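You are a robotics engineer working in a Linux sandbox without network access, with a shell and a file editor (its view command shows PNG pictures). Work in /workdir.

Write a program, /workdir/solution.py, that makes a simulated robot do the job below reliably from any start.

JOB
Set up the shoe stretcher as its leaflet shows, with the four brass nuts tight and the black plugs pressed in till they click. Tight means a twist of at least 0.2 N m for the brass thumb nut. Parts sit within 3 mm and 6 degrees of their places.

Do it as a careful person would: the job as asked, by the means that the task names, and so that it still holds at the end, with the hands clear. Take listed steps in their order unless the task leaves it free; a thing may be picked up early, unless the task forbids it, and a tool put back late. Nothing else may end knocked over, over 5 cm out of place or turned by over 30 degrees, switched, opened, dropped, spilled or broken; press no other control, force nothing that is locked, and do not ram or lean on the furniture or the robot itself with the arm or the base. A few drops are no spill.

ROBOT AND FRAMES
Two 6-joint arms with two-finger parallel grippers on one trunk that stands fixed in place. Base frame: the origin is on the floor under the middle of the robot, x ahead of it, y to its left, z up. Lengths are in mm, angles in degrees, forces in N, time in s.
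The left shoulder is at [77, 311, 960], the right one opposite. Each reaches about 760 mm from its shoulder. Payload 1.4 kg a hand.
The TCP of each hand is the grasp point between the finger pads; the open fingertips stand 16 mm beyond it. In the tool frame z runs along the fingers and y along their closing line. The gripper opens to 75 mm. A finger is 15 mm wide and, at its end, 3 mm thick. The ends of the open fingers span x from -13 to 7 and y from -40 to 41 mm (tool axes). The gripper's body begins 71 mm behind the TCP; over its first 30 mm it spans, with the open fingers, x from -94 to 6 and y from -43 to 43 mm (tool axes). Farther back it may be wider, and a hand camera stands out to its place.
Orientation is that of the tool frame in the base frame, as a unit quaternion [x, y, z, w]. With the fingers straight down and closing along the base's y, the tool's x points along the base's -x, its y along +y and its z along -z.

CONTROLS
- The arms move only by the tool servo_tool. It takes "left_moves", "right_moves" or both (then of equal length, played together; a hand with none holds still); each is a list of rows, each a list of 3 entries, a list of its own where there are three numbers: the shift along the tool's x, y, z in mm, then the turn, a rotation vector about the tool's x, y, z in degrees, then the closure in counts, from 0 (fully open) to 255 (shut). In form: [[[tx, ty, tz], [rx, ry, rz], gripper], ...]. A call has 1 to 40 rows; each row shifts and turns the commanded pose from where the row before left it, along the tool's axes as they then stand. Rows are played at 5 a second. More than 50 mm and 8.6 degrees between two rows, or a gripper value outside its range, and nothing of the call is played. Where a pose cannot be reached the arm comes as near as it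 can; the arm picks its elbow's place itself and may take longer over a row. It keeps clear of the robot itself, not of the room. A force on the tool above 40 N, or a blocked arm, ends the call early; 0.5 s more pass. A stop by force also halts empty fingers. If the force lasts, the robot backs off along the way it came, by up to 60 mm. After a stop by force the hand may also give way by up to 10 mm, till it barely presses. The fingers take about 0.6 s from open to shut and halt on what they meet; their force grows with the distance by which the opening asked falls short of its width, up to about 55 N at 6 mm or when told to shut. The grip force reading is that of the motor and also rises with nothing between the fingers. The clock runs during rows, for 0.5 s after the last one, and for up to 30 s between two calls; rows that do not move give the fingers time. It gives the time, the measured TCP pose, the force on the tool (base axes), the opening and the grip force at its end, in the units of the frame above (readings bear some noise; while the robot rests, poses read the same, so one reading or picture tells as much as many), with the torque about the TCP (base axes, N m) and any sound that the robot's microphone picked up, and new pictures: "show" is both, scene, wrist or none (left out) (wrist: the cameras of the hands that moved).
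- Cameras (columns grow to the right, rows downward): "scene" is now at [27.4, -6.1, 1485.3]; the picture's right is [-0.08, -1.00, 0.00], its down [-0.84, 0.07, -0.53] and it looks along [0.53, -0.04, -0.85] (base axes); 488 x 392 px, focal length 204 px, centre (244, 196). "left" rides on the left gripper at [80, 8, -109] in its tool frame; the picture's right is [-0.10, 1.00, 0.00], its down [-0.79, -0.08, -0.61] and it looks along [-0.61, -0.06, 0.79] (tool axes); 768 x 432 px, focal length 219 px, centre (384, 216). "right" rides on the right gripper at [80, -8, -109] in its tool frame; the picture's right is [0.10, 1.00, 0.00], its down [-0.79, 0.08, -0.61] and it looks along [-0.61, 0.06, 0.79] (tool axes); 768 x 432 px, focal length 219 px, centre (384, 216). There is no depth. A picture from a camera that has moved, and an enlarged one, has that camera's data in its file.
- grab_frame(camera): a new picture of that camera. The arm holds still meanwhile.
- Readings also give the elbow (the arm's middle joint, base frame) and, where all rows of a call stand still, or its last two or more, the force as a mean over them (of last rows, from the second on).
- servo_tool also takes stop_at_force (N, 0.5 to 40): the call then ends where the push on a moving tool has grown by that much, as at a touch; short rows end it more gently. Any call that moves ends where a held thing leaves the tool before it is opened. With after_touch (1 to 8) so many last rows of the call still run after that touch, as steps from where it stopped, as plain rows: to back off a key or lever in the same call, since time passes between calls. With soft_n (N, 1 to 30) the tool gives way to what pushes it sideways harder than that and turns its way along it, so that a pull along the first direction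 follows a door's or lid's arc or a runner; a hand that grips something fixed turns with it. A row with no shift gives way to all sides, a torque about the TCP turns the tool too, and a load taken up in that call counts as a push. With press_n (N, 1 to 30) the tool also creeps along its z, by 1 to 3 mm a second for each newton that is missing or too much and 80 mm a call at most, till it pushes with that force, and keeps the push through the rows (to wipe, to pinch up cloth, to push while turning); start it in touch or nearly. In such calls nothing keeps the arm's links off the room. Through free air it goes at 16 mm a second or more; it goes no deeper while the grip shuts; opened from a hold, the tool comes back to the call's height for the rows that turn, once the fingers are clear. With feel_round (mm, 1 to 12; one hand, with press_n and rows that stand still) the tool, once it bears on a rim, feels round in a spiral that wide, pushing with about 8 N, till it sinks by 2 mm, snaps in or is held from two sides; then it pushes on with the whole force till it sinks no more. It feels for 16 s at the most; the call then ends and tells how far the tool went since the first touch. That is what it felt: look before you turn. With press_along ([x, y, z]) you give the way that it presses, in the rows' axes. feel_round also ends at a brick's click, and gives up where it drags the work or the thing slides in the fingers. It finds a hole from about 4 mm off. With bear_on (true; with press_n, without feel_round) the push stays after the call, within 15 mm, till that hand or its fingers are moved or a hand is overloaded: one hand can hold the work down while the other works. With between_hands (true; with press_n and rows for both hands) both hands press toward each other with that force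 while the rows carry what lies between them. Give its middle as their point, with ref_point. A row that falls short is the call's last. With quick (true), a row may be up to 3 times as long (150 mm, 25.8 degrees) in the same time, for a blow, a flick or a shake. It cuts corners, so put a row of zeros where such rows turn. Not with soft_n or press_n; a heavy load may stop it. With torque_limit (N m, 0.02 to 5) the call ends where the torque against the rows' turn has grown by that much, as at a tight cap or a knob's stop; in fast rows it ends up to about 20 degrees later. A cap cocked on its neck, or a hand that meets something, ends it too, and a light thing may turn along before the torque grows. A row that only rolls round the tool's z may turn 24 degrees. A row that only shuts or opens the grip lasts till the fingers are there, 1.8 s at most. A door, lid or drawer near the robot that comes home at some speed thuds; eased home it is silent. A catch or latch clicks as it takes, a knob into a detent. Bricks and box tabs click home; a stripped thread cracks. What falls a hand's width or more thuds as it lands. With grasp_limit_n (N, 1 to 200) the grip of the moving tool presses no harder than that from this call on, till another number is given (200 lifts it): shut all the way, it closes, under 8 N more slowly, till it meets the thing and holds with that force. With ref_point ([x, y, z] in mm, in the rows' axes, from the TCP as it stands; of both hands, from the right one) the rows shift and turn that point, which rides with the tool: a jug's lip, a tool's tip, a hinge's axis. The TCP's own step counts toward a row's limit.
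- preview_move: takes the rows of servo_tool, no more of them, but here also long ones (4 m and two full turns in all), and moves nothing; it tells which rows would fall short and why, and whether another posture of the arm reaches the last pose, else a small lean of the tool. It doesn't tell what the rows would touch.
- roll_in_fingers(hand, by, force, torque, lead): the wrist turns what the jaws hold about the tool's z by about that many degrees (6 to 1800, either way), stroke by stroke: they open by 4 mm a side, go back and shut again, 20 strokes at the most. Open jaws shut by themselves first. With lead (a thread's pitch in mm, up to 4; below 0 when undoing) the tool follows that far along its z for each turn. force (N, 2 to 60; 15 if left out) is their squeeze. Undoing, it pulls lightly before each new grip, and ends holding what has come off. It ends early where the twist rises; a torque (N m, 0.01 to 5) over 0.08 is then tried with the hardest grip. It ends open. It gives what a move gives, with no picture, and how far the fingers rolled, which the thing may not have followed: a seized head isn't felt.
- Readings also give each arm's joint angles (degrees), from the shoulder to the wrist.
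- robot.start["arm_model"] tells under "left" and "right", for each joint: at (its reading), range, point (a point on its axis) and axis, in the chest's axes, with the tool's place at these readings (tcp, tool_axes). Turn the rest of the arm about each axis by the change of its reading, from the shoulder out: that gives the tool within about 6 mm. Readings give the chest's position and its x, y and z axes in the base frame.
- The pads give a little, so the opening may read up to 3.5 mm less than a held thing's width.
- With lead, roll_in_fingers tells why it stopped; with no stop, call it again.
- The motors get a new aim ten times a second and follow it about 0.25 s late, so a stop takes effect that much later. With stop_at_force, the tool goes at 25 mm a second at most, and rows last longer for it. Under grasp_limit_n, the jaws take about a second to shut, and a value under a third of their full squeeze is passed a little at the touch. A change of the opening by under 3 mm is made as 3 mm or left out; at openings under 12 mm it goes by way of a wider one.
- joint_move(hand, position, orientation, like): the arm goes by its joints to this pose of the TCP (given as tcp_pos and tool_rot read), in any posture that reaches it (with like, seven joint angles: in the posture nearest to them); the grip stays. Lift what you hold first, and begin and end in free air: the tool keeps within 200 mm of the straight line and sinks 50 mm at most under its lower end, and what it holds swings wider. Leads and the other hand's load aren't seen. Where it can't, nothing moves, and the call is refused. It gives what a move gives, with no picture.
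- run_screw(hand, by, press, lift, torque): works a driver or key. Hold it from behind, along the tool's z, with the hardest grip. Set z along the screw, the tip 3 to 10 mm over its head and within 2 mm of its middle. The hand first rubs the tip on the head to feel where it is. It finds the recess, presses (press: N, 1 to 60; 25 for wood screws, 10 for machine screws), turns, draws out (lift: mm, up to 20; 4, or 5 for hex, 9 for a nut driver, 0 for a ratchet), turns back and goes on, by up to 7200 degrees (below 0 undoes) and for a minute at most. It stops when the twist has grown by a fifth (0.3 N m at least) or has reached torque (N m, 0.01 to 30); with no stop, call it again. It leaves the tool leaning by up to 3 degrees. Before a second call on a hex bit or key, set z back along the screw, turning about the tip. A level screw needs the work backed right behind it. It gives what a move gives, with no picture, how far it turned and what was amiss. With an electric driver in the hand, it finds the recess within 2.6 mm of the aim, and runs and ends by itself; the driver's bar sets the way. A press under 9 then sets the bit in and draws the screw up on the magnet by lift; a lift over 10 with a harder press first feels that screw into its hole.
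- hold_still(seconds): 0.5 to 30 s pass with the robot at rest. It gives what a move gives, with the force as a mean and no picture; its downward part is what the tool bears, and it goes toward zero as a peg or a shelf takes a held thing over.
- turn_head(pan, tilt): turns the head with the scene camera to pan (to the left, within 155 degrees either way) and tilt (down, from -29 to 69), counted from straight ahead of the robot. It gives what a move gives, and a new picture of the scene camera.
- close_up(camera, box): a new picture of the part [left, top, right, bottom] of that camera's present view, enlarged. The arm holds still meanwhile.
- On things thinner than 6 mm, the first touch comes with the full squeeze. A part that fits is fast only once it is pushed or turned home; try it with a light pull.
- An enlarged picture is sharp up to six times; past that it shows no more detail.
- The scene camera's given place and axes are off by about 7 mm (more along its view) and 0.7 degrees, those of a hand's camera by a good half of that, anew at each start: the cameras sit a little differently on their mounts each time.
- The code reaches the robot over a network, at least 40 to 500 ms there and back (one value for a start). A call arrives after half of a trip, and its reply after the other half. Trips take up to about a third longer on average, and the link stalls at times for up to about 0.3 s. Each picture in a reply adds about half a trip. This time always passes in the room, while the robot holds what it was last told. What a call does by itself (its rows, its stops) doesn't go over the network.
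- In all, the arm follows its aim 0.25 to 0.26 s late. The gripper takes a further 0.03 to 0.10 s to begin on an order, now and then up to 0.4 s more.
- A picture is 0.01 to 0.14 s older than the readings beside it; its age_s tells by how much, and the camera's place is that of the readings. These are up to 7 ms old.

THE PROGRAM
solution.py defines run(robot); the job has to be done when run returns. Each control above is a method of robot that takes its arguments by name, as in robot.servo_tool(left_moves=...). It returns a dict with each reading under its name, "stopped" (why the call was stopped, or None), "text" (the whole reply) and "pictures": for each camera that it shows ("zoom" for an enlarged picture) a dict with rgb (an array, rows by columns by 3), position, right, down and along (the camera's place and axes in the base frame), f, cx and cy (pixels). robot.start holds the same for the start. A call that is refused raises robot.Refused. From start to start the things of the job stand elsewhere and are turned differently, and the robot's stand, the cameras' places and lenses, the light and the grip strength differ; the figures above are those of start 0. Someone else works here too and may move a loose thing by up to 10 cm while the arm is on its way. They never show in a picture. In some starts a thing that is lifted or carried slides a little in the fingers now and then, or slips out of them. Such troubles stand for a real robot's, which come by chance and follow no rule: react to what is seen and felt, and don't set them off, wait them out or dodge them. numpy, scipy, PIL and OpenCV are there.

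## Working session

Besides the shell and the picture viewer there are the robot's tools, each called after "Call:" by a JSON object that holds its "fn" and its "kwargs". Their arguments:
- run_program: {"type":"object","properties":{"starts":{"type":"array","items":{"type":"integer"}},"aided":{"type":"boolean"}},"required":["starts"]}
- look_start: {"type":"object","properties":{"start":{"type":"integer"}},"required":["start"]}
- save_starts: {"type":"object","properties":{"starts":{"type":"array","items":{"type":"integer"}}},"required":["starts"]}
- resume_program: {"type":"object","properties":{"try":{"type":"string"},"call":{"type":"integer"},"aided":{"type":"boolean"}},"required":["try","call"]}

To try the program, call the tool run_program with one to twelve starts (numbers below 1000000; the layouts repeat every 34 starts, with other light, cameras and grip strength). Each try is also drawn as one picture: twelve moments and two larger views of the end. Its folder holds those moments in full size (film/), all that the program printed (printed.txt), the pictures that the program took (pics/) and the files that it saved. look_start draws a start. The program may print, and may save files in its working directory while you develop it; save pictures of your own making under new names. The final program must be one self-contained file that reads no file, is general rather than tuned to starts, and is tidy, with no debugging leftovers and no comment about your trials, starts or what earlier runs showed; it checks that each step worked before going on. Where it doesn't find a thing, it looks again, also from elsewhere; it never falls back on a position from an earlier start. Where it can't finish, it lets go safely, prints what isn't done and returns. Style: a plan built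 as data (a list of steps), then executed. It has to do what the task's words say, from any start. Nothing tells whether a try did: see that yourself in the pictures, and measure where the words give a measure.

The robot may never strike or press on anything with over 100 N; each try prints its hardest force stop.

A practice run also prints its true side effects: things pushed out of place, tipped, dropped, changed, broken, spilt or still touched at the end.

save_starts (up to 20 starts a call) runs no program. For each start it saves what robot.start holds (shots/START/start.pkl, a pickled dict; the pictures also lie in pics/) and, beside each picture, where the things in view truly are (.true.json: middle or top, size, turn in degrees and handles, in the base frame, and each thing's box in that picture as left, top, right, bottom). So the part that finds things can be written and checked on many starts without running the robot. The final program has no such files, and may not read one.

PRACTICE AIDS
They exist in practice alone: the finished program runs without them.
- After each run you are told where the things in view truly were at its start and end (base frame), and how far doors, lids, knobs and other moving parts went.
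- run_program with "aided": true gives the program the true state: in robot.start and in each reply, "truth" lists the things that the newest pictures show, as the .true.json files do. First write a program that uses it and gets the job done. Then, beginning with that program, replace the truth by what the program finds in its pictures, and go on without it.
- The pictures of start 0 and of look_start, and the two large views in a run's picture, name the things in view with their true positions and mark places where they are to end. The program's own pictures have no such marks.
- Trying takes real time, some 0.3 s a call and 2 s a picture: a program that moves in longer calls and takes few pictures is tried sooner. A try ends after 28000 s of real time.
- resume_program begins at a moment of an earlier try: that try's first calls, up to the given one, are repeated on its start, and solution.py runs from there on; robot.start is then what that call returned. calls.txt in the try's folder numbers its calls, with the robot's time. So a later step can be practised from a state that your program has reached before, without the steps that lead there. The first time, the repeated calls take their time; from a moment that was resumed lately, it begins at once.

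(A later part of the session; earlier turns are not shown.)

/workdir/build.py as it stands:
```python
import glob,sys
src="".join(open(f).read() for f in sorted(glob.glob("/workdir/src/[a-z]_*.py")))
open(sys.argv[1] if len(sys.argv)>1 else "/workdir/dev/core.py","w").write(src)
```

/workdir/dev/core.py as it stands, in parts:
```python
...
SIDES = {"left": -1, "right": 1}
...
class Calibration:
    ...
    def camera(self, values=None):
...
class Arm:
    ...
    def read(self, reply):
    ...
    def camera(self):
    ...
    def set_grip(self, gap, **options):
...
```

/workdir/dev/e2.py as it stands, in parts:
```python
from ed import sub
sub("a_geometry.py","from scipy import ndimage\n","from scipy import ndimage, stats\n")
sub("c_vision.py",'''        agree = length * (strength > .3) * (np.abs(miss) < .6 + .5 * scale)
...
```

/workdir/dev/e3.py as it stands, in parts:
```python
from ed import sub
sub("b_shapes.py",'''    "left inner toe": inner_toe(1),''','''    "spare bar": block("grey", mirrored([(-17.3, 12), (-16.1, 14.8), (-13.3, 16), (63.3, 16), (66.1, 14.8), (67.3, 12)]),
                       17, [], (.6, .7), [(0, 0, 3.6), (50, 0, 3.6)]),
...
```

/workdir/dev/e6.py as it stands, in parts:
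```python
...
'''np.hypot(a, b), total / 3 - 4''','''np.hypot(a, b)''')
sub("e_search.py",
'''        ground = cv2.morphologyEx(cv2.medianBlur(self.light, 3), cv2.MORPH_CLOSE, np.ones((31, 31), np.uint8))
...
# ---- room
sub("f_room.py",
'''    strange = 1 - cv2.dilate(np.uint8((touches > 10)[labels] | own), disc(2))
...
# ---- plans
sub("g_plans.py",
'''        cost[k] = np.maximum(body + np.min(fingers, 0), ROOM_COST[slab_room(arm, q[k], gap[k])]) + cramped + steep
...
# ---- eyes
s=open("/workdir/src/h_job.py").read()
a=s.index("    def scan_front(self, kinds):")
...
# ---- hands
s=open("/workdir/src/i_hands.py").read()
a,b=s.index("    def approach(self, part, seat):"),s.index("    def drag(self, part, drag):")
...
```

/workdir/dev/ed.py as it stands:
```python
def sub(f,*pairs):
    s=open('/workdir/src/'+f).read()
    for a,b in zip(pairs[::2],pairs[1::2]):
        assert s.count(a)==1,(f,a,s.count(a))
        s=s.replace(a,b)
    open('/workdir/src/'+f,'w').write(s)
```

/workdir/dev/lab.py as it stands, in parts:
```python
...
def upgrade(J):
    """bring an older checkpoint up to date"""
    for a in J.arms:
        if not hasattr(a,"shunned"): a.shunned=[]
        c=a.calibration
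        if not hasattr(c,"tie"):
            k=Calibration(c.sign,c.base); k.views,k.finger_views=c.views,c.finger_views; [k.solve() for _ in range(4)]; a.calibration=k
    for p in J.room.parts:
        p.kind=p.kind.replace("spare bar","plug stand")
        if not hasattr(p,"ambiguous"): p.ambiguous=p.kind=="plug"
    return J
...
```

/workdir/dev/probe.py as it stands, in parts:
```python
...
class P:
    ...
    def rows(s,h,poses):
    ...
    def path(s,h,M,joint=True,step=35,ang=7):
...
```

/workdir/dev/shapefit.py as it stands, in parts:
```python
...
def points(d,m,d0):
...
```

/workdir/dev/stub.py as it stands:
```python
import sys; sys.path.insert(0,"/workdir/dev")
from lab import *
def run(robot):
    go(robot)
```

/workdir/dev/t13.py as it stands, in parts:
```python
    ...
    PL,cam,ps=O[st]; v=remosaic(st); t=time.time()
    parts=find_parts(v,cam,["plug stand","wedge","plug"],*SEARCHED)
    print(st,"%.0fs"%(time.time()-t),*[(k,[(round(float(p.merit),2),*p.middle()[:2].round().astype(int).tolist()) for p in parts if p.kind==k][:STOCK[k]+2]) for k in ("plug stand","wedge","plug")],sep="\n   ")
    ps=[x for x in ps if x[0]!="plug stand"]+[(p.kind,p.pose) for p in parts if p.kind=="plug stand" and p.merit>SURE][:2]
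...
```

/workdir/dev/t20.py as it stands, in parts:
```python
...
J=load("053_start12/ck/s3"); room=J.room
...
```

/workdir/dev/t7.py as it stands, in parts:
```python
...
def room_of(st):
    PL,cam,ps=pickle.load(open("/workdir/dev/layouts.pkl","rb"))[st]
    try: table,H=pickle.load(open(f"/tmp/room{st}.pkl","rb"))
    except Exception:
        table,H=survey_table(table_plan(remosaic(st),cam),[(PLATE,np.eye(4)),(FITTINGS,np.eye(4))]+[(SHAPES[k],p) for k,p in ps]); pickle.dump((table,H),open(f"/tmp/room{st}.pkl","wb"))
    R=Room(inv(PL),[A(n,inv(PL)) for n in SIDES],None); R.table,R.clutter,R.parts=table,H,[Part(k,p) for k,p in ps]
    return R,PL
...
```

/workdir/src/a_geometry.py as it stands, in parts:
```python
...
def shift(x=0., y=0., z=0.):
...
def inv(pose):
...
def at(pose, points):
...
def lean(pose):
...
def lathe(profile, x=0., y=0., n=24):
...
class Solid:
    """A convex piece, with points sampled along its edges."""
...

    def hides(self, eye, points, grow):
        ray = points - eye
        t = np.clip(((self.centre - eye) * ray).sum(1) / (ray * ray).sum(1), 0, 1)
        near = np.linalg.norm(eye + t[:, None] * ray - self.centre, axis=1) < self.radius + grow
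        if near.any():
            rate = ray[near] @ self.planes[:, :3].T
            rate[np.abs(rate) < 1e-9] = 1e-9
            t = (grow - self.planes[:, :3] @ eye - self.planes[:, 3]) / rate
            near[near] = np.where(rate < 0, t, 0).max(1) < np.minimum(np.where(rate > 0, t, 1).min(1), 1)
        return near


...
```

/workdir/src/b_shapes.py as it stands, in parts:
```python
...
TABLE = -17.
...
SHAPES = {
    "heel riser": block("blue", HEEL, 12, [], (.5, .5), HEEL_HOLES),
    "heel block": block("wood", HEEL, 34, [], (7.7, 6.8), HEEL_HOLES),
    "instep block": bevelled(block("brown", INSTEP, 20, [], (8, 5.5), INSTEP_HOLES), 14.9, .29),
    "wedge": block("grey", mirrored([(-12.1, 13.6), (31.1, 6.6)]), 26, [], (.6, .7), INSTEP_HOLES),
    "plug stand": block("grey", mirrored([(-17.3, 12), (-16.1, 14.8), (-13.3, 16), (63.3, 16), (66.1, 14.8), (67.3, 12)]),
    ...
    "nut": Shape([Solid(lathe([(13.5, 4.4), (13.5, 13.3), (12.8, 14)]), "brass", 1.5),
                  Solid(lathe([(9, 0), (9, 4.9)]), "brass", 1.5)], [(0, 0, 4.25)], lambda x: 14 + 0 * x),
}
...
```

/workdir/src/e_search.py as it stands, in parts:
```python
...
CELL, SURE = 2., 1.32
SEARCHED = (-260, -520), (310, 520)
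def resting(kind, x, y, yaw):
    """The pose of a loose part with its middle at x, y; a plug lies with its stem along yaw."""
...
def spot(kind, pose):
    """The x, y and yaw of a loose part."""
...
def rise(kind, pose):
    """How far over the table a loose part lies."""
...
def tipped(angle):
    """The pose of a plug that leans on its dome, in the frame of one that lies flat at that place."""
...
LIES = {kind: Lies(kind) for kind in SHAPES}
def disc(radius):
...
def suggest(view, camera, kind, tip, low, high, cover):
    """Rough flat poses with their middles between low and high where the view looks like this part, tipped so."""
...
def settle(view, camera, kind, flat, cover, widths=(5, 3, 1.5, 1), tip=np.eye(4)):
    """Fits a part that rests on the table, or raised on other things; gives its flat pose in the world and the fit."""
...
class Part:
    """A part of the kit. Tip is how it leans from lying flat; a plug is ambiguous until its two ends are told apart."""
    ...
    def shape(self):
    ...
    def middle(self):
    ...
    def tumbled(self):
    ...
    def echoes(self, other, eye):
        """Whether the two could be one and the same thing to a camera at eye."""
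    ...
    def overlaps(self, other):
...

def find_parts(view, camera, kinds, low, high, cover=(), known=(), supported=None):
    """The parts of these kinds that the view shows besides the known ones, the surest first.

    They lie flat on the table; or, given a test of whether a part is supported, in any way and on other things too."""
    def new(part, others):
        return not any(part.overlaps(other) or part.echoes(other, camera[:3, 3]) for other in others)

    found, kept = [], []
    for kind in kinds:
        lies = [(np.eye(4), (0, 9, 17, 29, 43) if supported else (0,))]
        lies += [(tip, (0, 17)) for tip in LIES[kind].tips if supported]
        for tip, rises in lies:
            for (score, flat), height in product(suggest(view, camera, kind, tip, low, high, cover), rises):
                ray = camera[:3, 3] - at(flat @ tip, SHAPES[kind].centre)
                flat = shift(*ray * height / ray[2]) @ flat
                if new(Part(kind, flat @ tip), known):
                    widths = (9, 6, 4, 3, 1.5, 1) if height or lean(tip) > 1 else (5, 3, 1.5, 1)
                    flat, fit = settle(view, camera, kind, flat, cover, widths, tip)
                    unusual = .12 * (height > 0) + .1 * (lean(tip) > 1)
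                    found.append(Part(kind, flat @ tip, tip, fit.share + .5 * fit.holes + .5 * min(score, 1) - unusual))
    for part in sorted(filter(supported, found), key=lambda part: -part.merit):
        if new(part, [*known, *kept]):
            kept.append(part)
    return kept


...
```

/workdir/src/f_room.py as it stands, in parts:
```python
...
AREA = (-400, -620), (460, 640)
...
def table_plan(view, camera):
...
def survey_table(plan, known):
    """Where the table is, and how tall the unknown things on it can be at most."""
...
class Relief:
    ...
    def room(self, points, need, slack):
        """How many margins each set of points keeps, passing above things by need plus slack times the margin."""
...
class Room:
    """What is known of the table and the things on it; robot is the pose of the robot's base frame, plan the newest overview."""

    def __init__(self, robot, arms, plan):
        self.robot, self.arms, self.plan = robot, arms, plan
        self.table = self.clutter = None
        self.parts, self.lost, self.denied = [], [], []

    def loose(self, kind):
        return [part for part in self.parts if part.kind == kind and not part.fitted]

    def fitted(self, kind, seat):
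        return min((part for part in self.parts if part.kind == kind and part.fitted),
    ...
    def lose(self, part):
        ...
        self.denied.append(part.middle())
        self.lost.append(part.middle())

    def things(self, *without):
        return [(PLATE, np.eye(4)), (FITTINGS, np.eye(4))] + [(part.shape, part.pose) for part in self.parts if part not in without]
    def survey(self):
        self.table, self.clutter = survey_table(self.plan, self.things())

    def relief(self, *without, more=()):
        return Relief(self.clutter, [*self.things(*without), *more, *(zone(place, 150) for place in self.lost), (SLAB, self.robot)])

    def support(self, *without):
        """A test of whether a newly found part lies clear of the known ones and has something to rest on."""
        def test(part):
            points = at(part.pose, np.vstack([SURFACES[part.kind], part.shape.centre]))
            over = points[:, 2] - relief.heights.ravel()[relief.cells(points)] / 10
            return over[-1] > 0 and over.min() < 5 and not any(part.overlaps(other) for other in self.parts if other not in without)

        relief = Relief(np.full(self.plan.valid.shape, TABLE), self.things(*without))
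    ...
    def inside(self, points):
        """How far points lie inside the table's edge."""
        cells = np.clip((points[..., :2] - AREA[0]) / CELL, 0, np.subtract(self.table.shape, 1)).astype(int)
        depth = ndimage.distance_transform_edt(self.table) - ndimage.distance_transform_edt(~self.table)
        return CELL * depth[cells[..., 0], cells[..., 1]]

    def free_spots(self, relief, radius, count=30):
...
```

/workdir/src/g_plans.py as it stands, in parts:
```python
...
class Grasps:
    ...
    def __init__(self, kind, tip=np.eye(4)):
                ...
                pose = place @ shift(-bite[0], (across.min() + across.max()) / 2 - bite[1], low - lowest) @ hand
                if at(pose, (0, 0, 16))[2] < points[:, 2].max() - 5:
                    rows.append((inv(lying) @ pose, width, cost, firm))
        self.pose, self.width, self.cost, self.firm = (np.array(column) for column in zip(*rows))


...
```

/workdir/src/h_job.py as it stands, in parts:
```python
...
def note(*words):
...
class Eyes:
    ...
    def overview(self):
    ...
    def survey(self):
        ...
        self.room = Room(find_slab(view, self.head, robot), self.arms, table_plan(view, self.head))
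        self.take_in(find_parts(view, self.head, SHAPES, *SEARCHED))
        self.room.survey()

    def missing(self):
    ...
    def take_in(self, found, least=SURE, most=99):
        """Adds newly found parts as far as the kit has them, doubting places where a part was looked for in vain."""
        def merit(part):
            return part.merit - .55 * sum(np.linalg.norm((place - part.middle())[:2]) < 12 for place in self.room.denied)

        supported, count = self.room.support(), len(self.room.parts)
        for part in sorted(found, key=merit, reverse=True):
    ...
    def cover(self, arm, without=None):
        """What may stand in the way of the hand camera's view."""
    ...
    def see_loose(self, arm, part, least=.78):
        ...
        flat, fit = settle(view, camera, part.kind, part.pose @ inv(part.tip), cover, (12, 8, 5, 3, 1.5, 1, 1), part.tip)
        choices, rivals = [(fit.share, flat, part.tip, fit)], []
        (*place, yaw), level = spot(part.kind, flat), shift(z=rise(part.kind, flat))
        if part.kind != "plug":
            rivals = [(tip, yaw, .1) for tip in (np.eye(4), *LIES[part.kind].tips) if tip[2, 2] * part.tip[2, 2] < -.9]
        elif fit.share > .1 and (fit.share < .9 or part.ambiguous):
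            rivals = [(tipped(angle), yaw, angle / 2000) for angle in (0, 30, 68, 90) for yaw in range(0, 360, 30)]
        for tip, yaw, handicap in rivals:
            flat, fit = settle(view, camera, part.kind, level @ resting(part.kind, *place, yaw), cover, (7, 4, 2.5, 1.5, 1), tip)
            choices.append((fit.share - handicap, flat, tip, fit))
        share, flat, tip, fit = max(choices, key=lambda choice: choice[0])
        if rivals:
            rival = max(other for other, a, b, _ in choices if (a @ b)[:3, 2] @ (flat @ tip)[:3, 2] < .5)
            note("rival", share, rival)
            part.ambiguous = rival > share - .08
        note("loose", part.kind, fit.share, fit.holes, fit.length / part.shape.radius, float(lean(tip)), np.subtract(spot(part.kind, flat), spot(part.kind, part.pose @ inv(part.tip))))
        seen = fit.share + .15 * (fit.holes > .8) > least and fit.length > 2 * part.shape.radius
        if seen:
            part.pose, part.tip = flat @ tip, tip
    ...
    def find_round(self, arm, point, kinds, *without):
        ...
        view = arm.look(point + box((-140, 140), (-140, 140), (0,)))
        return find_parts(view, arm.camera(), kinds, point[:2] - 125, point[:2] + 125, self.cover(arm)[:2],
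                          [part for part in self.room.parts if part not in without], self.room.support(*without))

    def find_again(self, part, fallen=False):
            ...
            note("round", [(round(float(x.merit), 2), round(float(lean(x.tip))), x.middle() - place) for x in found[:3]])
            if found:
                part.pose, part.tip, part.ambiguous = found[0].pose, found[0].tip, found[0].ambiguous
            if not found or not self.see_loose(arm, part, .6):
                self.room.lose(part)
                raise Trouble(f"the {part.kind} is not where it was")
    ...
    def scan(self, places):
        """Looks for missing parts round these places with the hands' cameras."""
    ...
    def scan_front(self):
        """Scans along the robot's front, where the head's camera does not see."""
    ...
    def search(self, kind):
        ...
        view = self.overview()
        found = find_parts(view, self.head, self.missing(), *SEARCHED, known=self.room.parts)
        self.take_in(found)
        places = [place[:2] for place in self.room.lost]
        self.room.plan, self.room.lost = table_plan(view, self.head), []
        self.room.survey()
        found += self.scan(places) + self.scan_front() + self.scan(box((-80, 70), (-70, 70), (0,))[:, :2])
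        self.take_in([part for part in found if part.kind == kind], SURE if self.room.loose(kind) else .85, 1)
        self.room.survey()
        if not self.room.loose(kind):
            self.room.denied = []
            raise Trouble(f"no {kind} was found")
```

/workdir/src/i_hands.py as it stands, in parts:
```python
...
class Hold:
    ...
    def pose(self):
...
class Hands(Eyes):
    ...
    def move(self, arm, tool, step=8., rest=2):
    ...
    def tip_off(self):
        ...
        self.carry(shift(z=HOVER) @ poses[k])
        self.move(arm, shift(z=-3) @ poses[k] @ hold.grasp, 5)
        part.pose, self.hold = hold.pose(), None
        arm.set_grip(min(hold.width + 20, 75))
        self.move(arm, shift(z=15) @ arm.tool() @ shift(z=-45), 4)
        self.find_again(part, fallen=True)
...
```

View /workdir/v/m.png

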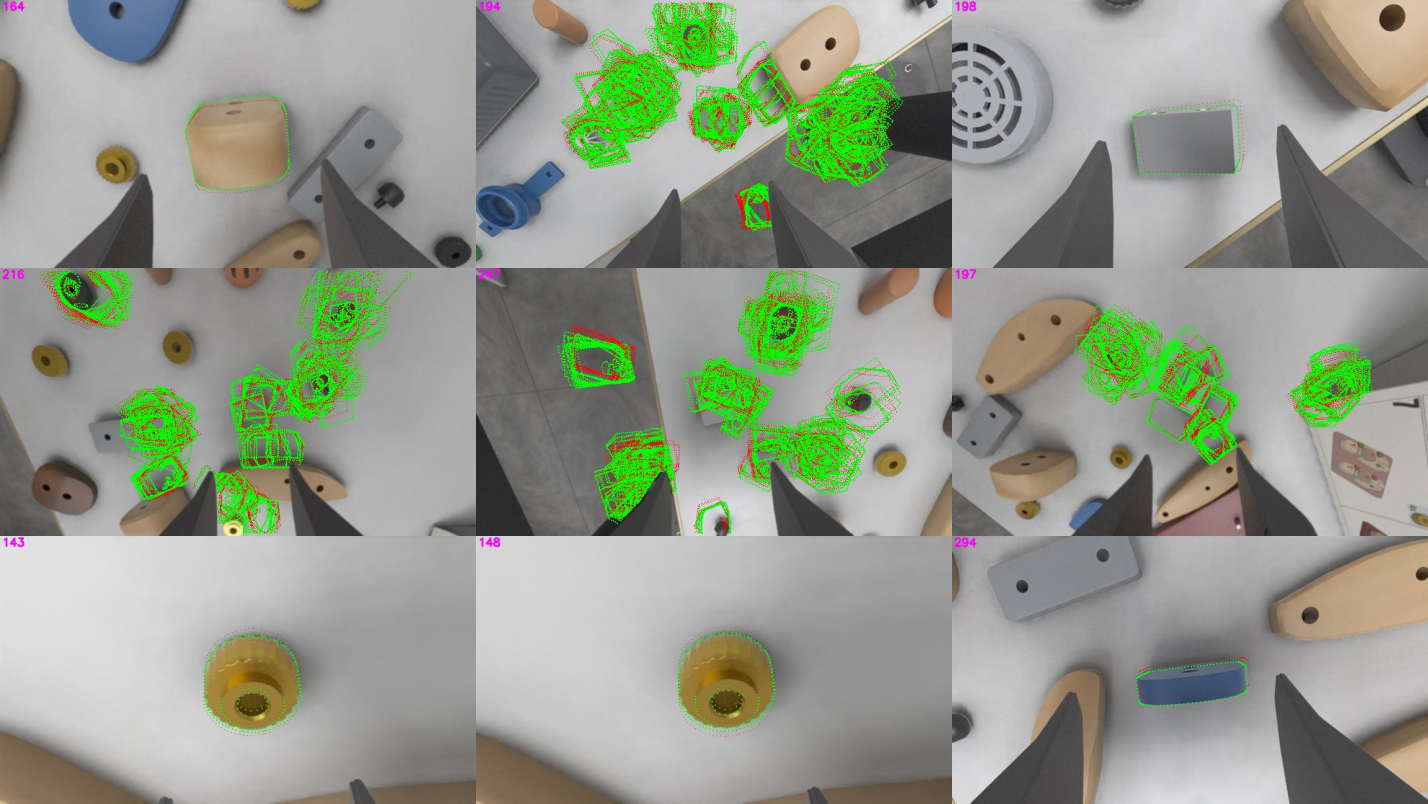

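```bash
cd /workdir
cat > /tmp/e4.py <<'E'
import sys; sys.path.insert(0,"/workdir/dev")
from ed import sub
sub("b_shapes.py","Solid(lathe([(9, 0), (9, 4.9)]), \"brass\", 1.5)","Solid(lathe([(8.2, 0), (8.2, 4.9)]), \"brass\", 1.5)")
sub("a_geometry.py",'''    def hides(self, eye, points, grow):''','''    def chord(self, point, direction):
        """How far a line through a point runs within the piece."""
        rate = self.planes[:, :3] @ direction + 1e-9
        t = -(self.planes @ np.append(point, 1)) / rate
        return t[rate > 0].min() - t[rate < 0].max()

    def hides(self, eye, points, grow):''')
sub("e_search.py",
'''def find_parts(view, camera, kinds, low, high, cover=(), known=(), supported=None):
    """The parts of these kinds that the view shows besides the known ones, the surest first.

    They lie flat on the table; or, given a test of whether a part is supported, in any way and on other things too."""
    def new(part, others):
        return not any(part.overlaps(other) or part.echoes(other, camera[:3, 3]) for other in others)

    found, kept = [], []
    for kind in kinds:
        lies = [(np.eye(4), (0, 9, 17, 29, 43) if supported else (0,))]
        lies += [(tip, (0, 17)) for tip in LIES[kind].tips if supported]
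        for tip, rises in lies:
            for (score, flat), height in product(suggest(view, camera, kind, tip, low, high, cover), rises):
                ray = camera[:3, 3] - at(flat @ tip, SHAPES[kind].centre)
                flat = shift(*ray * height / ray[2]) @ flat
                if new(Part(kind, flat @ tip), known):
                    widths = (9, 6, 4, 3, 1.5, 1) if height or lean(tip) > 1 else (5, 3, 1.5, 1)
                    flat, fit = settle(view, camera, kind, flat, cover, widths, tip)
                    unusual = .12 * (height > 0) + .1 * (lean(tip) > 1)
                    found.append(Part(kind, flat @ tip, tip, fit.share + .5 * fit.holes + .5 * min(score, 1) - unusual))
    for part in sorted(filter(supported, found), key=lambda part: -part.merit):
''','''def ways_to_lie(kinds, upset=()):
    """Each kind flat on the table, and those that may have fallen in any way and on other things too: kind, tip and rises."""
    return [*((kind, np.eye(4), (0, 9, 17, 29, 43) if kind in upset else (0,)) for kind in kinds),
            *((kind, tip, (0, 17)) for kind in kinds if kind in upset for tip in LIES[kind].tips)]


def find_parts(view, camera, ways, low, high, cover=(), known=(), supported=None):
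    """The parts that the view shows lying in these ways, besides the known ones; the surest first."""
    def new(part, others):
        return not any(part.overlaps(other) or part.echoes(other, camera[:3, 3]) for other in others)

    found, kept = [], []
    for kind, tip, rises in ways:
        for (score, flat), height in product(suggest(view, camera, kind, tip, low, high, cover), rises):
            ray = camera[:3, 3] - at(flat @ tip, SHAPES[kind].centre)
            flat = shift(*ray * height / ray[2]) @ flat
            if new(Part(kind, flat @ tip), known):
                widths = (9, 6, 4, 3, 1.5, 1) if height or lean(tip) > 1 else (5, 3, 1.5, 1)
                flat, fit = settle(view, camera, kind, flat, cover, widths, tip)
                unusual = .12 * (height > 0) + .1 * (lean(tip) > 1)
                found.append(Part(kind, flat @ tip, tip, fit.share + .5 * fit.holes + .5 * min(score, 1) - unusual))
    for part in sorted(filter(supported, found), key=lambda part: -part.merit):
''')
sub("f_room.py",
'''    """What is known of the table and the things on it; robot is the pose of the robot's base frame, plan the newest overview."""
''','''    """What is known of the table and the things on it; robot is the pose of the robot's base frame, plan the newest overview.

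    Bare is where the table has ever been seen free of unknown things; upset are the kinds of part that may have fallen."""
''',
'''        self.table = self.clutter = None
        self.parts, self.lost, self.denied = [], [], []
''','''        self.table = self.clutter = None
        self.bare = np.zeros(plan.valid.shape, bool)
        self.parts, self.lost, self.denied, self.upset = [], [], [], set()
''',
'''        self.lost.append(part.middle())
''','''        self.lost.append(part.middle())
        self.upset.add(part.kind)
''',
'''        self.table, self.clutter = survey_table(self.plan, self.things())
''','''        self.table, self.clutter = survey_table(self.plan, self.things())
        self.bare |= self.table & (self.clutter <= TABLE)

    def cells(self, points):
        return tuple(np.moveaxis(np.clip((points[..., :2] - AREA[0]) / CELL, 0, np.subtract(self.bare.shape, 1)).astype(int), -1, 0))

    def newcomers(self):
        """The places of unknown things that stand where the table was bare, the largest first."""
        labels, count = ndimage.label(ndimage.binary_opening(self.bare & (self.clutter > TABLE), disc(6)))
        spots = sorted((np.argwhere(labels == label + 1) for label in range(count)), key=len, reverse=True)
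        return [AREA[0] + CELL * cells.mean(0) for cells in spots[:3]]
''',
'''            return over[-1] > 0 and over.min() < 5 and not any(part.overlaps(other) for other in self.parts if other not in without)
''','''            return (over[-1] > 0 and over.min() < 5 and (self.bare[self.cells(part.middle())] or not part.tumbled())
                    and not any(part.overlaps(other) for other in self.parts if other not in without))
''',
'''        cells = np.clip((points[..., :2] - AREA[0]) / CELL, 0, np.subtract(self.table.shape, 1)).astype(int)
        depth = ndimage.distance_transform_edt(self.table) - ndimage.distance_transform_edt(~self.table)
        return CELL * depth[cells[..., 0], cells[..., 1]]
''','''        depth = ndimage.distance_transform_edt(self.table) - ndimage.distance_transform_edt(~self.table)
        return CELL * depth[self.cells(points)]
''')
sub("g_plans.py",
'''                if at(pose, (0, 0, 16))[2] < points[:, 2].max() - 5:
                    rows.append((inv(lying) @ pose, width, cost, firm))
''','''                grasp = inv(lying) @ pose
                full = lean(tip) < 1 or SHAPES[kind].solids[0].chord(at(grasp, (-4, 0, 7)), grasp[:3, 1]) > .86 * width
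                if full and at(pose, (0, 0, 16))[2] < points[:, 2].max() - 5:
                    rows.append((grasp, width, cost, firm))
''')
sub("h_job.py",
"find_parts(view, self.head, SHAPES, *SEARCHED)","find_parts(view, self.head, ways_to_lie(SHAPES), *SEARCHED)",
'''        """Adds newly found parts as far as the kit has them, doubting places where a part was looked for in vain."""
        def merit(part):
            return part.merit - .55 * sum(np.linalg.norm((place - part.middle())[:2]) < 12 for place in self.room.denied)

''','''        """Adds newly found parts as far as the kit has them.

        Places where something new has turned up are trusted, and those where a part was looked for in vain are doubted."""
        def merit(part):
            return (part.merit + .3 * any(np.linalg.norm(place - part.middle()[:2]) < 25 for place in newcomers)
                    - .55 * sum(np.linalg.norm((place - part.middle())[:2]) < 12 for place in self.room.denied))

        newcomers = self.room.newcomers() if self.room.upset else []
''',
'''        choices, rivals = [(fit.share, flat, part.tip, fit)], []
        (*place, yaw), level = spot(part.kind, flat), shift(z=rise(part.kind, flat))
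        if part.kind != "plug":
            rivals = [(tip, yaw, .1) for tip in (np.eye(4), *LIES[part.kind].tips) if tip[2, 2] * part.tip[2, 2] < -.9]
        elif fit.share > .1 and (fit.share < .9 or part.ambiguous):
            rivals = [(tipped(angle), yaw, angle / 2000) for angle in (0, 30, 68, 90) for yaw in range(0, 360, 30)]
        for tip, yaw, handicap in rivals:
            flat, fit = settle(view, camera, part.kind, level @ resting(part.kind, *place, yaw), cover, (7, 4, 2.5, 1.5, 1), tip)
            choices.append((fit.share - handicap, flat, tip, fit))
        share, flat, tip, fit = max(choices, key=lambda choice: choice[0])
        if rivals:
            rival = max(other for other, a, b, _ in choices if (a @ b)[:3, 2] @ (flat @ tip)[:3, 2] < .5)
            note("rival", share, rival)
            part.ambiguous = rival > share - .08
''','''        (*place, yaw), level = spot(part.kind, flat), shift(z=rise(part.kind, flat))
        choices, rivals = [(flat, fit, part.tip)], []
        if part.kind == "plug" and fit.share > .1 and (fit.share < .9 or part.ambiguous):
            rivals = list(product(map(tipped, (0, 30, 68, 90)), range(0, 360, 30)))
        elif part.kind in self.room.upset:
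            rivals = [(tip, yaw) for tip in (np.eye(4), *LIES[part.kind].tips) if tip[2, 2] * part.tip[2, 2] < -.9]
        for tip, yaw in rivals:
            guess = level @ resting(part.kind, *place, yaw)
            choices.append((*settle(view, camera, part.kind, guess, cover, (7, 4, 2.5, 1.5, 1), tip), tip))
        merits = [fit.share - lean(tip) / 2000 + .08 * (part.kind != "plug") * fit.length / part.shape.radius for _, fit, tip in choices]
        flat, fit, tip = choices[np.argmax(merits)]
        note("rival", np.array(merits[:2]) * 100)
        if rivals and part.kind == "plug":
            part.ambiguous = any(merit > max(merits) - .08 and (a @ b)[:3, 2] @ (flat @ tip)[:3, 2] < .5
                                 for merit, (a, _, b) in zip(merits, choices))
''',
'''        return find_parts(view, arm.camera(), kinds, point[:2] - 125, point[:2] + 125, self.cover(arm)[:2],
''','''        return find_parts(view, arm.camera(), ways_to_lie(kinds, self.room.upset), point[:2] - 125, point[:2] + 125, self.cover(arm)[:2],
''',
'''            if found:
                part.pose, part.tip, part.ambiguous = found[0].pose, found[0].tip, found[0].ambiguous
''','''            if found:
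                best = max(found, key=lambda other: other.merit - np.linalg.norm(other.middle() - place) / 400)
                part.pose, part.tip, part.ambiguous = best.pose, best.tip, best.ambiguous
''',
'''        found = find_parts(view, self.head, self.missing(), *SEARCHED, known=self.room.parts)
        self.take_in(found)
        places = [place[:2] for place in self.room.lost]
        self.room.plan, self.room.lost = table_plan(view, self.head), []
        self.room.survey()
        found += self.scan(places) + self.scan_front()''','''        places = [place[:2] for place in self.room.lost]
        self.room.plan, self.room.lost = table_plan(view, self.head), []
        self.room.survey()
        found = find_parts(view, self.head, ways_to_lie(self.missing()), *SEARCHED, known=self.room.parts)
        self.take_in(found)
        self.room.survey()
        note("newcomers", *self.room.newcomers(), "lost", *places)
        found += self.scan(self.room.newcomers() + places) + self.scan_front()''')
sub("i_hands.py",
'''        self.move(arm, shift(z=-3) @ poses[k] @ hold.grasp, 5)
        part.pose, self.hold = hold.pose(), None
        arm.set_grip(min(hold.width + 20, 75))
''','''        self.move(arm, shift(z=-5) @ poses[k] @ hold.grasp, 5)
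        part.pose, self.hold = hold.pose(), None
        self.room.upset.add(part.kind)
        for more in (8, 20):
            arm.set_grip(hold.width + more, rest=6)
''')
E
python3 /tmp/e4.py; python3 - <<'E'
s=open("/workdir/dev/lab.py").read()
s=s.replace('''    for p in J.room.parts:
        p.kind=p.kind''','''    if not hasattr(J.room,"bare"): J.room.bare=J.room.table&(J.room.clutter<=TABLE); J.room.upset=set()
    for p in J.room.parts:
        p.kind=p.kind''')
open("/workdir/dev/lab.py","w").write(s)
s=open("/workdir/dev/t7.py").read()
s=s.replace('for n in SIDES],None);','for n in SIDES],type("P",(),{"valid":table}));')
open("/workdir/dev/t7.py","w").write(s)
s=open("/workdir/dev/t13.py").read()
s=s.replace('["plug stand","wedge","plug"],*SEARCHED','ways_to_lie(["plug stand","wedge","plug","nut"]),*SEARCHED').replace('for k in ("plug stand","wedge","plug")]','for k in ("plug stand","wedge","plug","nut")]').replace('[(round(float(p.merit),2),*p.middle()[:2].round().astype(int).tolist()) for','[round(float(p.merit),2) for').replace(',sep="\\n   "','')
open("/workdir/dev/t13.py","w").write(s)
E
python3 build.py; cd dev; python3 t20.py | cut -c1-200 | grep -v "toe\|instep"; (python3 t13.py 0 1 2 3 4 5 6 7 8 9 > /tmp/a.txt &  python3 t13.py 10 11 12 13 14 15 16 17 18 19 >/tmp/b.txt; wait); cat /tmp/a.txt /tmp/b.txt
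```

```text
0 3s ('plug stand', [1.99, 1.99, 0.92, 0.73]) ('wedge', [1.97, 1.71, 0.81, 0.77]) ('plug', [1.9, 1.9, 1.51, 1.45, 1.12, 1.02]) ('nut', [1.88, 1.87, 1.87, 1.86])
1 3s ('plug stand', [2.0, 1.99, 0.79, 0.62]) ('wedge', [1.82, 1.78, 0.71, 0.62]) ('plug', [1.89, 1.88, 1.87, 1.78, 1.16, 0.81]) ('nut', [1.88, 1.87, 1.86, 1.85])
2 3s ('plug stand', [2.0, 1.95, 0.61, 0.57]) ('wedge', [1.78, 1.76, 0.84]) ('plug', [1.91, 1.91, 1.91, 1.82, 1.12, 0.59]) ('nut', [1.9, 1.9, 1.9, 1.89])
3 3s ('plug stand', [1.99, 1.98, 0.82]) ('wedge', [1.58, 1.39, 0.91, 0.76]) ('plug', [1.92, 1.92, 1.91, 1.87, 1.1, 0.9]) ('nut', [1.86, 1.85, 1.75, 1.61])
4 3s ('plug stand', [2.0, 2.0, 0.8, 0.73]) ('wedge', [1.95, 1.88, 0.74, 0.63]) ('plug', [1.91, 1.91, 1.89, 1.87, 1.25, 0.81]) ('nut', [1.93, 1.89, 1.89, 1.83])
5 3s ('plug stand', [1.99, 1.97, 0.99, 0.63]) ('wedge', [1.83, 1.81, 0.79, 0.67]) ('plug', [1.89, 1.89, 1.87, 1.84, 1.11]) ('nut', [1.84, 1.84, 1.83, 1.63])
6 2s ('plug stand', [2.0, 2.0, 0.56]) ('wedge', [1.9, 1.72, 0.8, 0.59]) ('plug', [1.9, 1.89, 1.84, 1.42, 1.15, 0.57]) ('nut', [1.85, 1.85, 1.85, 1.8])
7 3s ('plug stand', [1.97, 1.97, 0.86, 0.6]) ('wedge', [1.93, 1.92, 0.99, 0.83]) ('plug', [1.92, 1.9, 1.89, 1.87, 1.04, 0.87]) ('nut', [1.87, 1.84, 1.64])
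8 2s ('plug stand', [2.0, 1.82, 0.66, 0.58]) ('wedge', [1.82, 1.77, 0.78, 0.64]) ('plug', [1.91, 1.88, 1.87, 1.79, 1.08, 0.86]) ('nut', [1.89, 1.88, 1.87, 1.84])
9 2s ('plug stand', [1.96, 1.93, 0.46]) ('wedge', [1.97, 1.85, 0.74, 0.71]) ('plug', [1.91, 1.9, 1.89, 1.44, 1.12, 0.91]) ('nut', [1.89, 1.88, 1.87, 1.87])
10 3s ('plug stand', [2.0, 2.0, 0.79, 0.41]) ('wedge', [1.86, 1.8, 1.0, 0.61]) ('plug', [1.89, 1.89, 1.89, 1.59, 1.17, 0.84]) ('nut', [1.9, 1.87, 1.86, 1.84])
11 2s ('plug stand', [1.98, 1.85, 0.82, 0.65]) ('wedge', [1.92, 1.83, 0.64, 0.58]) ('plug', [1.91, 1.91, 1.9, 1.9, 1.14, 1.04]) ('nut', [1.89, 1.88, 1.87, 1.82])
12 3s ('plug stand', [2.0, 2.0, 0.59]) ('wedge', [1.86, 1.85, 0.73, 0.64]) ('plug', [1.9, 1.9, 1.82, 1.74, 1.2, 0.81]) ('nut', [1.85, 1.82, 1.81, 1.66])
13 2s ('plug stand', [2.0, 1.99, 0.62, 0.56]) ('wedge', [1.96, 1.83, 0.85]) ('plug', [1.9, 1.89, 1.89, 1.82, 1.08, 0.83]) ('nut', [1.89, 1.87, 1.87, 1.85])
14 3s ('plug stand', [2.0, 1.98, 0.6, 0.5]) ('wedge', [1.78, 1.67, 0.83, 0.59]) ('plug', [1.92, 1.88, 1.87, 1.85, 1.17, 0.85]) ('nut', [1.88, 1.88, 1.88])
15 3s ('plug stand', [1.89, 1.79, 0.61]) ('wedge', [1.79, 1.71, 0.77, 0.72]) ('plug', [1.92, 1.9, 1.89, 1.88, 1.11, 1.01]) ('nut', [1.88, 1.87, 1.85, 1.84])
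16 3s ('plug stand', [2.0, 2.0, 0.71, 0.58]) ('wedge', [1.94, 1.74, 0.91, 0.8]) ('plug', [1.92, 1.91, 1.89, 1.78, 1.15, 0.55]) ('nut', [1.91, 1.9, 1.89, 1.83])
17 2s ('plug stand', [1.96, 1.79, 0.74, 0.56]) ('wedge', [1.85, 1.79, 0.8, 0.67]) ('plug', [1.9, 1.9, 1.89, 1.88, 1.3]) ('nut', [1.88, 1.88, 1.84, 1.82])
18 3s ('plug stand', [2.0, 2.0, 0.95, 0.67]) ('wedge', [1.88, 1.79, 0.82, 0.68]) ('plug', [1.91, 1.91, 1.89, 1.87, 1.15, 0.56]) ('nut', [1.9, 1.87, 1.86, 1.85])
19 2s ('plug stand', [1.98, 1.85, 0.83, 0.76]) ('wedge', [1.85, 1.84, 0.67]) ('plug', [1.92, 1.92, 1.89, 1.86, 1.12]) ('nut', [1.91, 1.89, 1.87, 1.86])Traceback (most recent call last):
  File "/workdir/dev/t20.py", line 9, in <module>
    T=Turn(room,rel,p,(0,0)); c,h=releases(T.arm,kind,T.grasp,T.width); k=c.argmin()
  File "/workdir/dev/core.py", line 1443, in __init__
    grasps = Grasps(part.kind, part.tip)
  File "/workdir/dev/core.py", line 1305, in __init__
    self.pose, self.width, self.cost, self.firm = (np.array(column) for column in zip(*rows))
    ^^^^^^^^^^^^^^^^^^^^^^^^^^^^^^^^^^^^^^^^^^^
ValueError: not enough values to unpack (expected 4, got 0)
```

```bash
cd /workdir; python3 - <<'E'
import sys; sys.path.insert(0,"/workdir/dev")
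from ed import sub
sub("g_plans.py",
'''                full = lean(tip) < 1 or SHAPES[kind].solids[0].chord(at(grasp, (-4, 0, 7)), grasp[:3, 1]) > .86 * width
                if full and at(pose, (0, 0, 16))[2] < points[:, 2].max() - 5:
                    rows.append((grasp, width, cost, firm))
''','''                slips = lean(tip) > 1 and all(SHAPES[kind].solids[0].chord(pad, grasp[:3, 1]) < width - 5
                                              for pad in at(grasp, [(3, 0, 12), (-4, 0, 12)]))
                if at(pose, (0, 0, 16))[2] < points[:, 2].max() - 5:
                    rows.append((grasp, width, cost + 15 * slips, firm))
''')
E
python3 build.py; cd dev; python3 t20.py | sed 's/ g\[[^]]*\]//g' | cut -c1-200; (python3 t7.py 0 1 2 3 4 5 6 7 8 9 > /tmp/a.txt &  python3 t7.py 10 11 12 13 14 15 16 17 18 19 >/tmp/b.txt; wait); cat /tmp/a.txt /tmp/b.txt
```

```text
heel riser | [-0.1  1.   0. ] | 0.0s | -3.6 w16 -> h3 drop10 turns 0.0 | inf w16 -> h4 drop11 turns 0.0 | -3.2 w16 -> h3 drop11 turns 0.0
heel riser | [-0. -1. -0.] | 0.0s | -3.6 w15 -> h3 drop10 turns 0.0 | inf w15 -> h3 drop13 turns 0.0 | -3.1 w15 -> h3 drop11 turns 0.0
heel riser | [1. 0. 0.] | 0.0s | -5.6 w58 -> h8 drop0 turns 0.0 | -3.4 w14 -> h3 drop11 turns 0.0 | -5.4 w58 -> h4 drop4 turns 0.0
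heel riser | [-1.  -0.1 -0. ] | 0.0s | -6.0 w59 -> h3 drop2 turns 0.0 | -3.2 w14 -> h3 drop11 turns 0.0 | -6.0 w59 -> h3 drop2 turns 0.0
wedge | [0.2 1.  0.1] | 0.1s | -6.5 w46 -> h3 drop3 turns 0.0 | -6.3 w46 -> h3 drop3 turns 0.0 | -6.5 w46 -> h3 drop3 turns 0.0
wedge | [ 0.2 -1.  -0. ] | 0.1s | -4.4 w47 -> h3 drop3 turns 0.0 | -6.6 w47 -> h3 drop3 turns 0.0 | -6.5 w47 -> h3 drop3 turns 0.0
wedge | [-1.  0.  0.] | 0.1s | -6.0 w28 -> h3 drop4 turns 0.0 | -4.4 w28 -> h3 drop10 turns 0.0 | -6.1 w28 -> h3 drop4 turns 0.0
wedge | [1. 0. 0.] | 0.1s | -6.4 w28 -> h3 drop0 turns 0.0 | -4.1 w27 -> h3 drop7 turns 0.0 | -6.1 w28 -> h5 drop0 turns 0.0
heel block | [ 0. -0.  1.] | 0.1s | 1.5 w58 -> h3 drop0 turns 1.0 | 1.6 w58 -> h3 drop2 turns 1.0 | 1.6 w58 -> h3 drop2 turns 1.0
heel block | [-0.1  1.   0. ] | 0.1s | -3.7 w37 -> h3 drop10 turns 0.0 | -3.8 w37 -> h3 drop10 turns 0.0 | -3.8 w37 -> h3 drop10 turns 0.0
heel block | [-0. -1. -0.] | 0.1s | -3.9 w36 -> h3 drop9 turns 0.0 | -3.9 w36 -> h3 drop9 turns 0.0 | -3.9 w36 -> h3 drop9 turns 0.0
heel block | [1. 0. 0.] | 0.1s | -5.3 w59 -> h3 drop7 turns 0.0 | -6.4 w59 -> h3 drop0 turns 0.0 | -6.4 w59 -> h3 drop0 turns 0.0
heel block | [-1.  -0.1 -0. ] | 0.1s | -6.0 w60 -> h3 drop4 turns 0.0 | -6.7 w60 -> h3 drop0 turns 0.0 | -6.7 w60 -> h3 drop0 turns 0.0
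instep block | [ 0. -0.  1.] | 0.0s | 8.9 w58 -> h32 drop26 turns 0.4 | 6.3 w64 -> h3 drop1 turns 1.0 | 2.2 w58 -> h3 drop1 turns 1.0
instep block | [0.1 1.  0. ] | 0.0s | -3.2 w21 -> h3 drop11 turns 0.0 | -4.2 w65 -> h3 drop2 turns 0.0 | -3.1 w21 -> h3 drop11 turns 0.0
instep block | [-1.  -0.1 -0. ] | 0.0s | -4.8 w59 -> h3 drop2 turns 0.0 | -3.1 w22 -> h3 drop10 turns 0.0 | -1.2 w59 -> h3 drop20 turns 0.0
instep block | [ 0.1 -1.   0. ] | 0.0s | -3.2 w22 -> h3 drop11 turns 0.0 | 2.9 w65 -> h3 drop1 turns 1.0 | -3.0 w22 -> h3 drop12 turns 0.0
left inner toe | [ 0. -0.  1.] | 0.1s | 4.3 w42 -> h8 drop5 turns 1.0 | 4.6 w42 -> h5 drop8 turns 1.0 | 4.3 w42 -> h7 drop5 turns 1.0
left inner toe | [-0.1  1.  -0. ] | 0.1s | -4.3 w28 -> h3 drop7 turns 0.0 | -4.3 w28 -> h3 drop7 turns 0.0 | -4.3 w28 -> h3 drop7 turns 0.0
left inner toe | [-0. -1. -0.] | 0.1s | -4.4 w28 -> h3 drop6 turns 0.0 | -4.4 w28 -> h3 drop6 turns 0.0 | -4.4 w28 -> h3 drop6 turns 0.0
left outer toe | [ 0. -0.  1.] | 0.0s | 5.0 w42 -> h9 drop2 turns 1.1 | 4.9 w42 -> h3 drop54 turns 0.0 | 6.5 w42 -> h5 drop7 turns 1.1
left outer toe | [-0.2 -1.  -0. ] | 0.0s | -4.1 w28 -> h3 drop7 turns 0.0 | inf w28 -> h6 drop11 turns 0.0 | -3.8 w28 -> h3 drop7 turns 0.0
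left outer toe | [0.1 1.  0. ] | 0.0s | -3.9 w27 -> h3 drop8 turns 0.0 | inf w27 -> h3 drop12 turns 0.0 | -3.6 w27 -> h3 drop8 turns 0.0
nut | [ 0. -0.  1.] | 0.4s | 2.1 w27 -> h3 drop0 turns 1.0 | 2.1 w27 -> h3 drop0 turns 1.0 | 2.1 w27 -> h3 drop0 turns 1.0
nut | [ 1. -0. -0.] | 0.1s | -6.5 w27 -> h3 drop4 turns 0.0 | -6.6 w27 -> h3 drop3 turns 0.0 | -6.7 w27 -> h3 drop3 turns 0.0
0 10s
1 10s w:13@760,-218,172 [drag 17 right [-97. -26.] tilt 62 q[   5.   83.   44.   -8.   68. -102.] then 5] p:inf@789,-377,44 [drag 20 right [-97.  26.] tilt 66 q[ -8.  88.  41. -15.  97.  93.] then 10] ib:12@733,-295,112
2 9s
3 8s hr:11@200,175,-55 <nut 3->14>
4 9s ib:12@743,-284,-108
5 10s
6 11s p:18@262,109,-58 [drag 24 left [ -6. -24.] tilt 38 q[  57.   48.  102.   67.  100. -104.] then 11]
7 10s hr:15@284,140,-7 [drag 12 left [39. 22.] tilt 38 q[ 26.  42. 113.  45.  56. -32.] then 1] <nut 2->inf> <nut 3->inf> <nut 2->7> hb:inf@192,226,92 [drag 25 left [ 35. -61.] tilt 26 q[ 32.  16. 146.  33. 112.  34.] then 4]
8 9s ib:25@745,-440,145 [drag 15 right [-43.  12.] tilt 66 q[-14.  85.  48. -19.  91.  90.] then 6]
9 8s
10 10s p:11@726,-286,-50
11 9s
12 9s w:14@754,435,-18 [drag 27 left [-18. -18.] tilt 58 q[-10.  84.  39.   0. 107. 101.] then 11] ib:15@756,-268,-104 [drag 17 right [-184.  -49.] tilt 66 q[ -0.  84.  50. -20.  90.  90.] then 4]
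13 9s p:inf@787,-276,162 [drag 16 right [-70.   0.] tilt 66 q[  2.  85.  46. -17.  78. -96.] then 7]
14 8s hr:14@207,191,-107 [drag inf
15 9s hr:17@398,91,3 [drag 17 left [18. 18.] tilt 42 q[ 23.  64.  68.  67.  51. -29.] then 1] ib:11@739,-394,94
16 8s p:13@257,104,-119
17 9s hb:12@680,243,106
18 8s
19 8s
```

```bash
cd /workdir; cp solution.py dev/tumble_test.py; cp dev/stub.py solution.py
```

```text
(no output)
```

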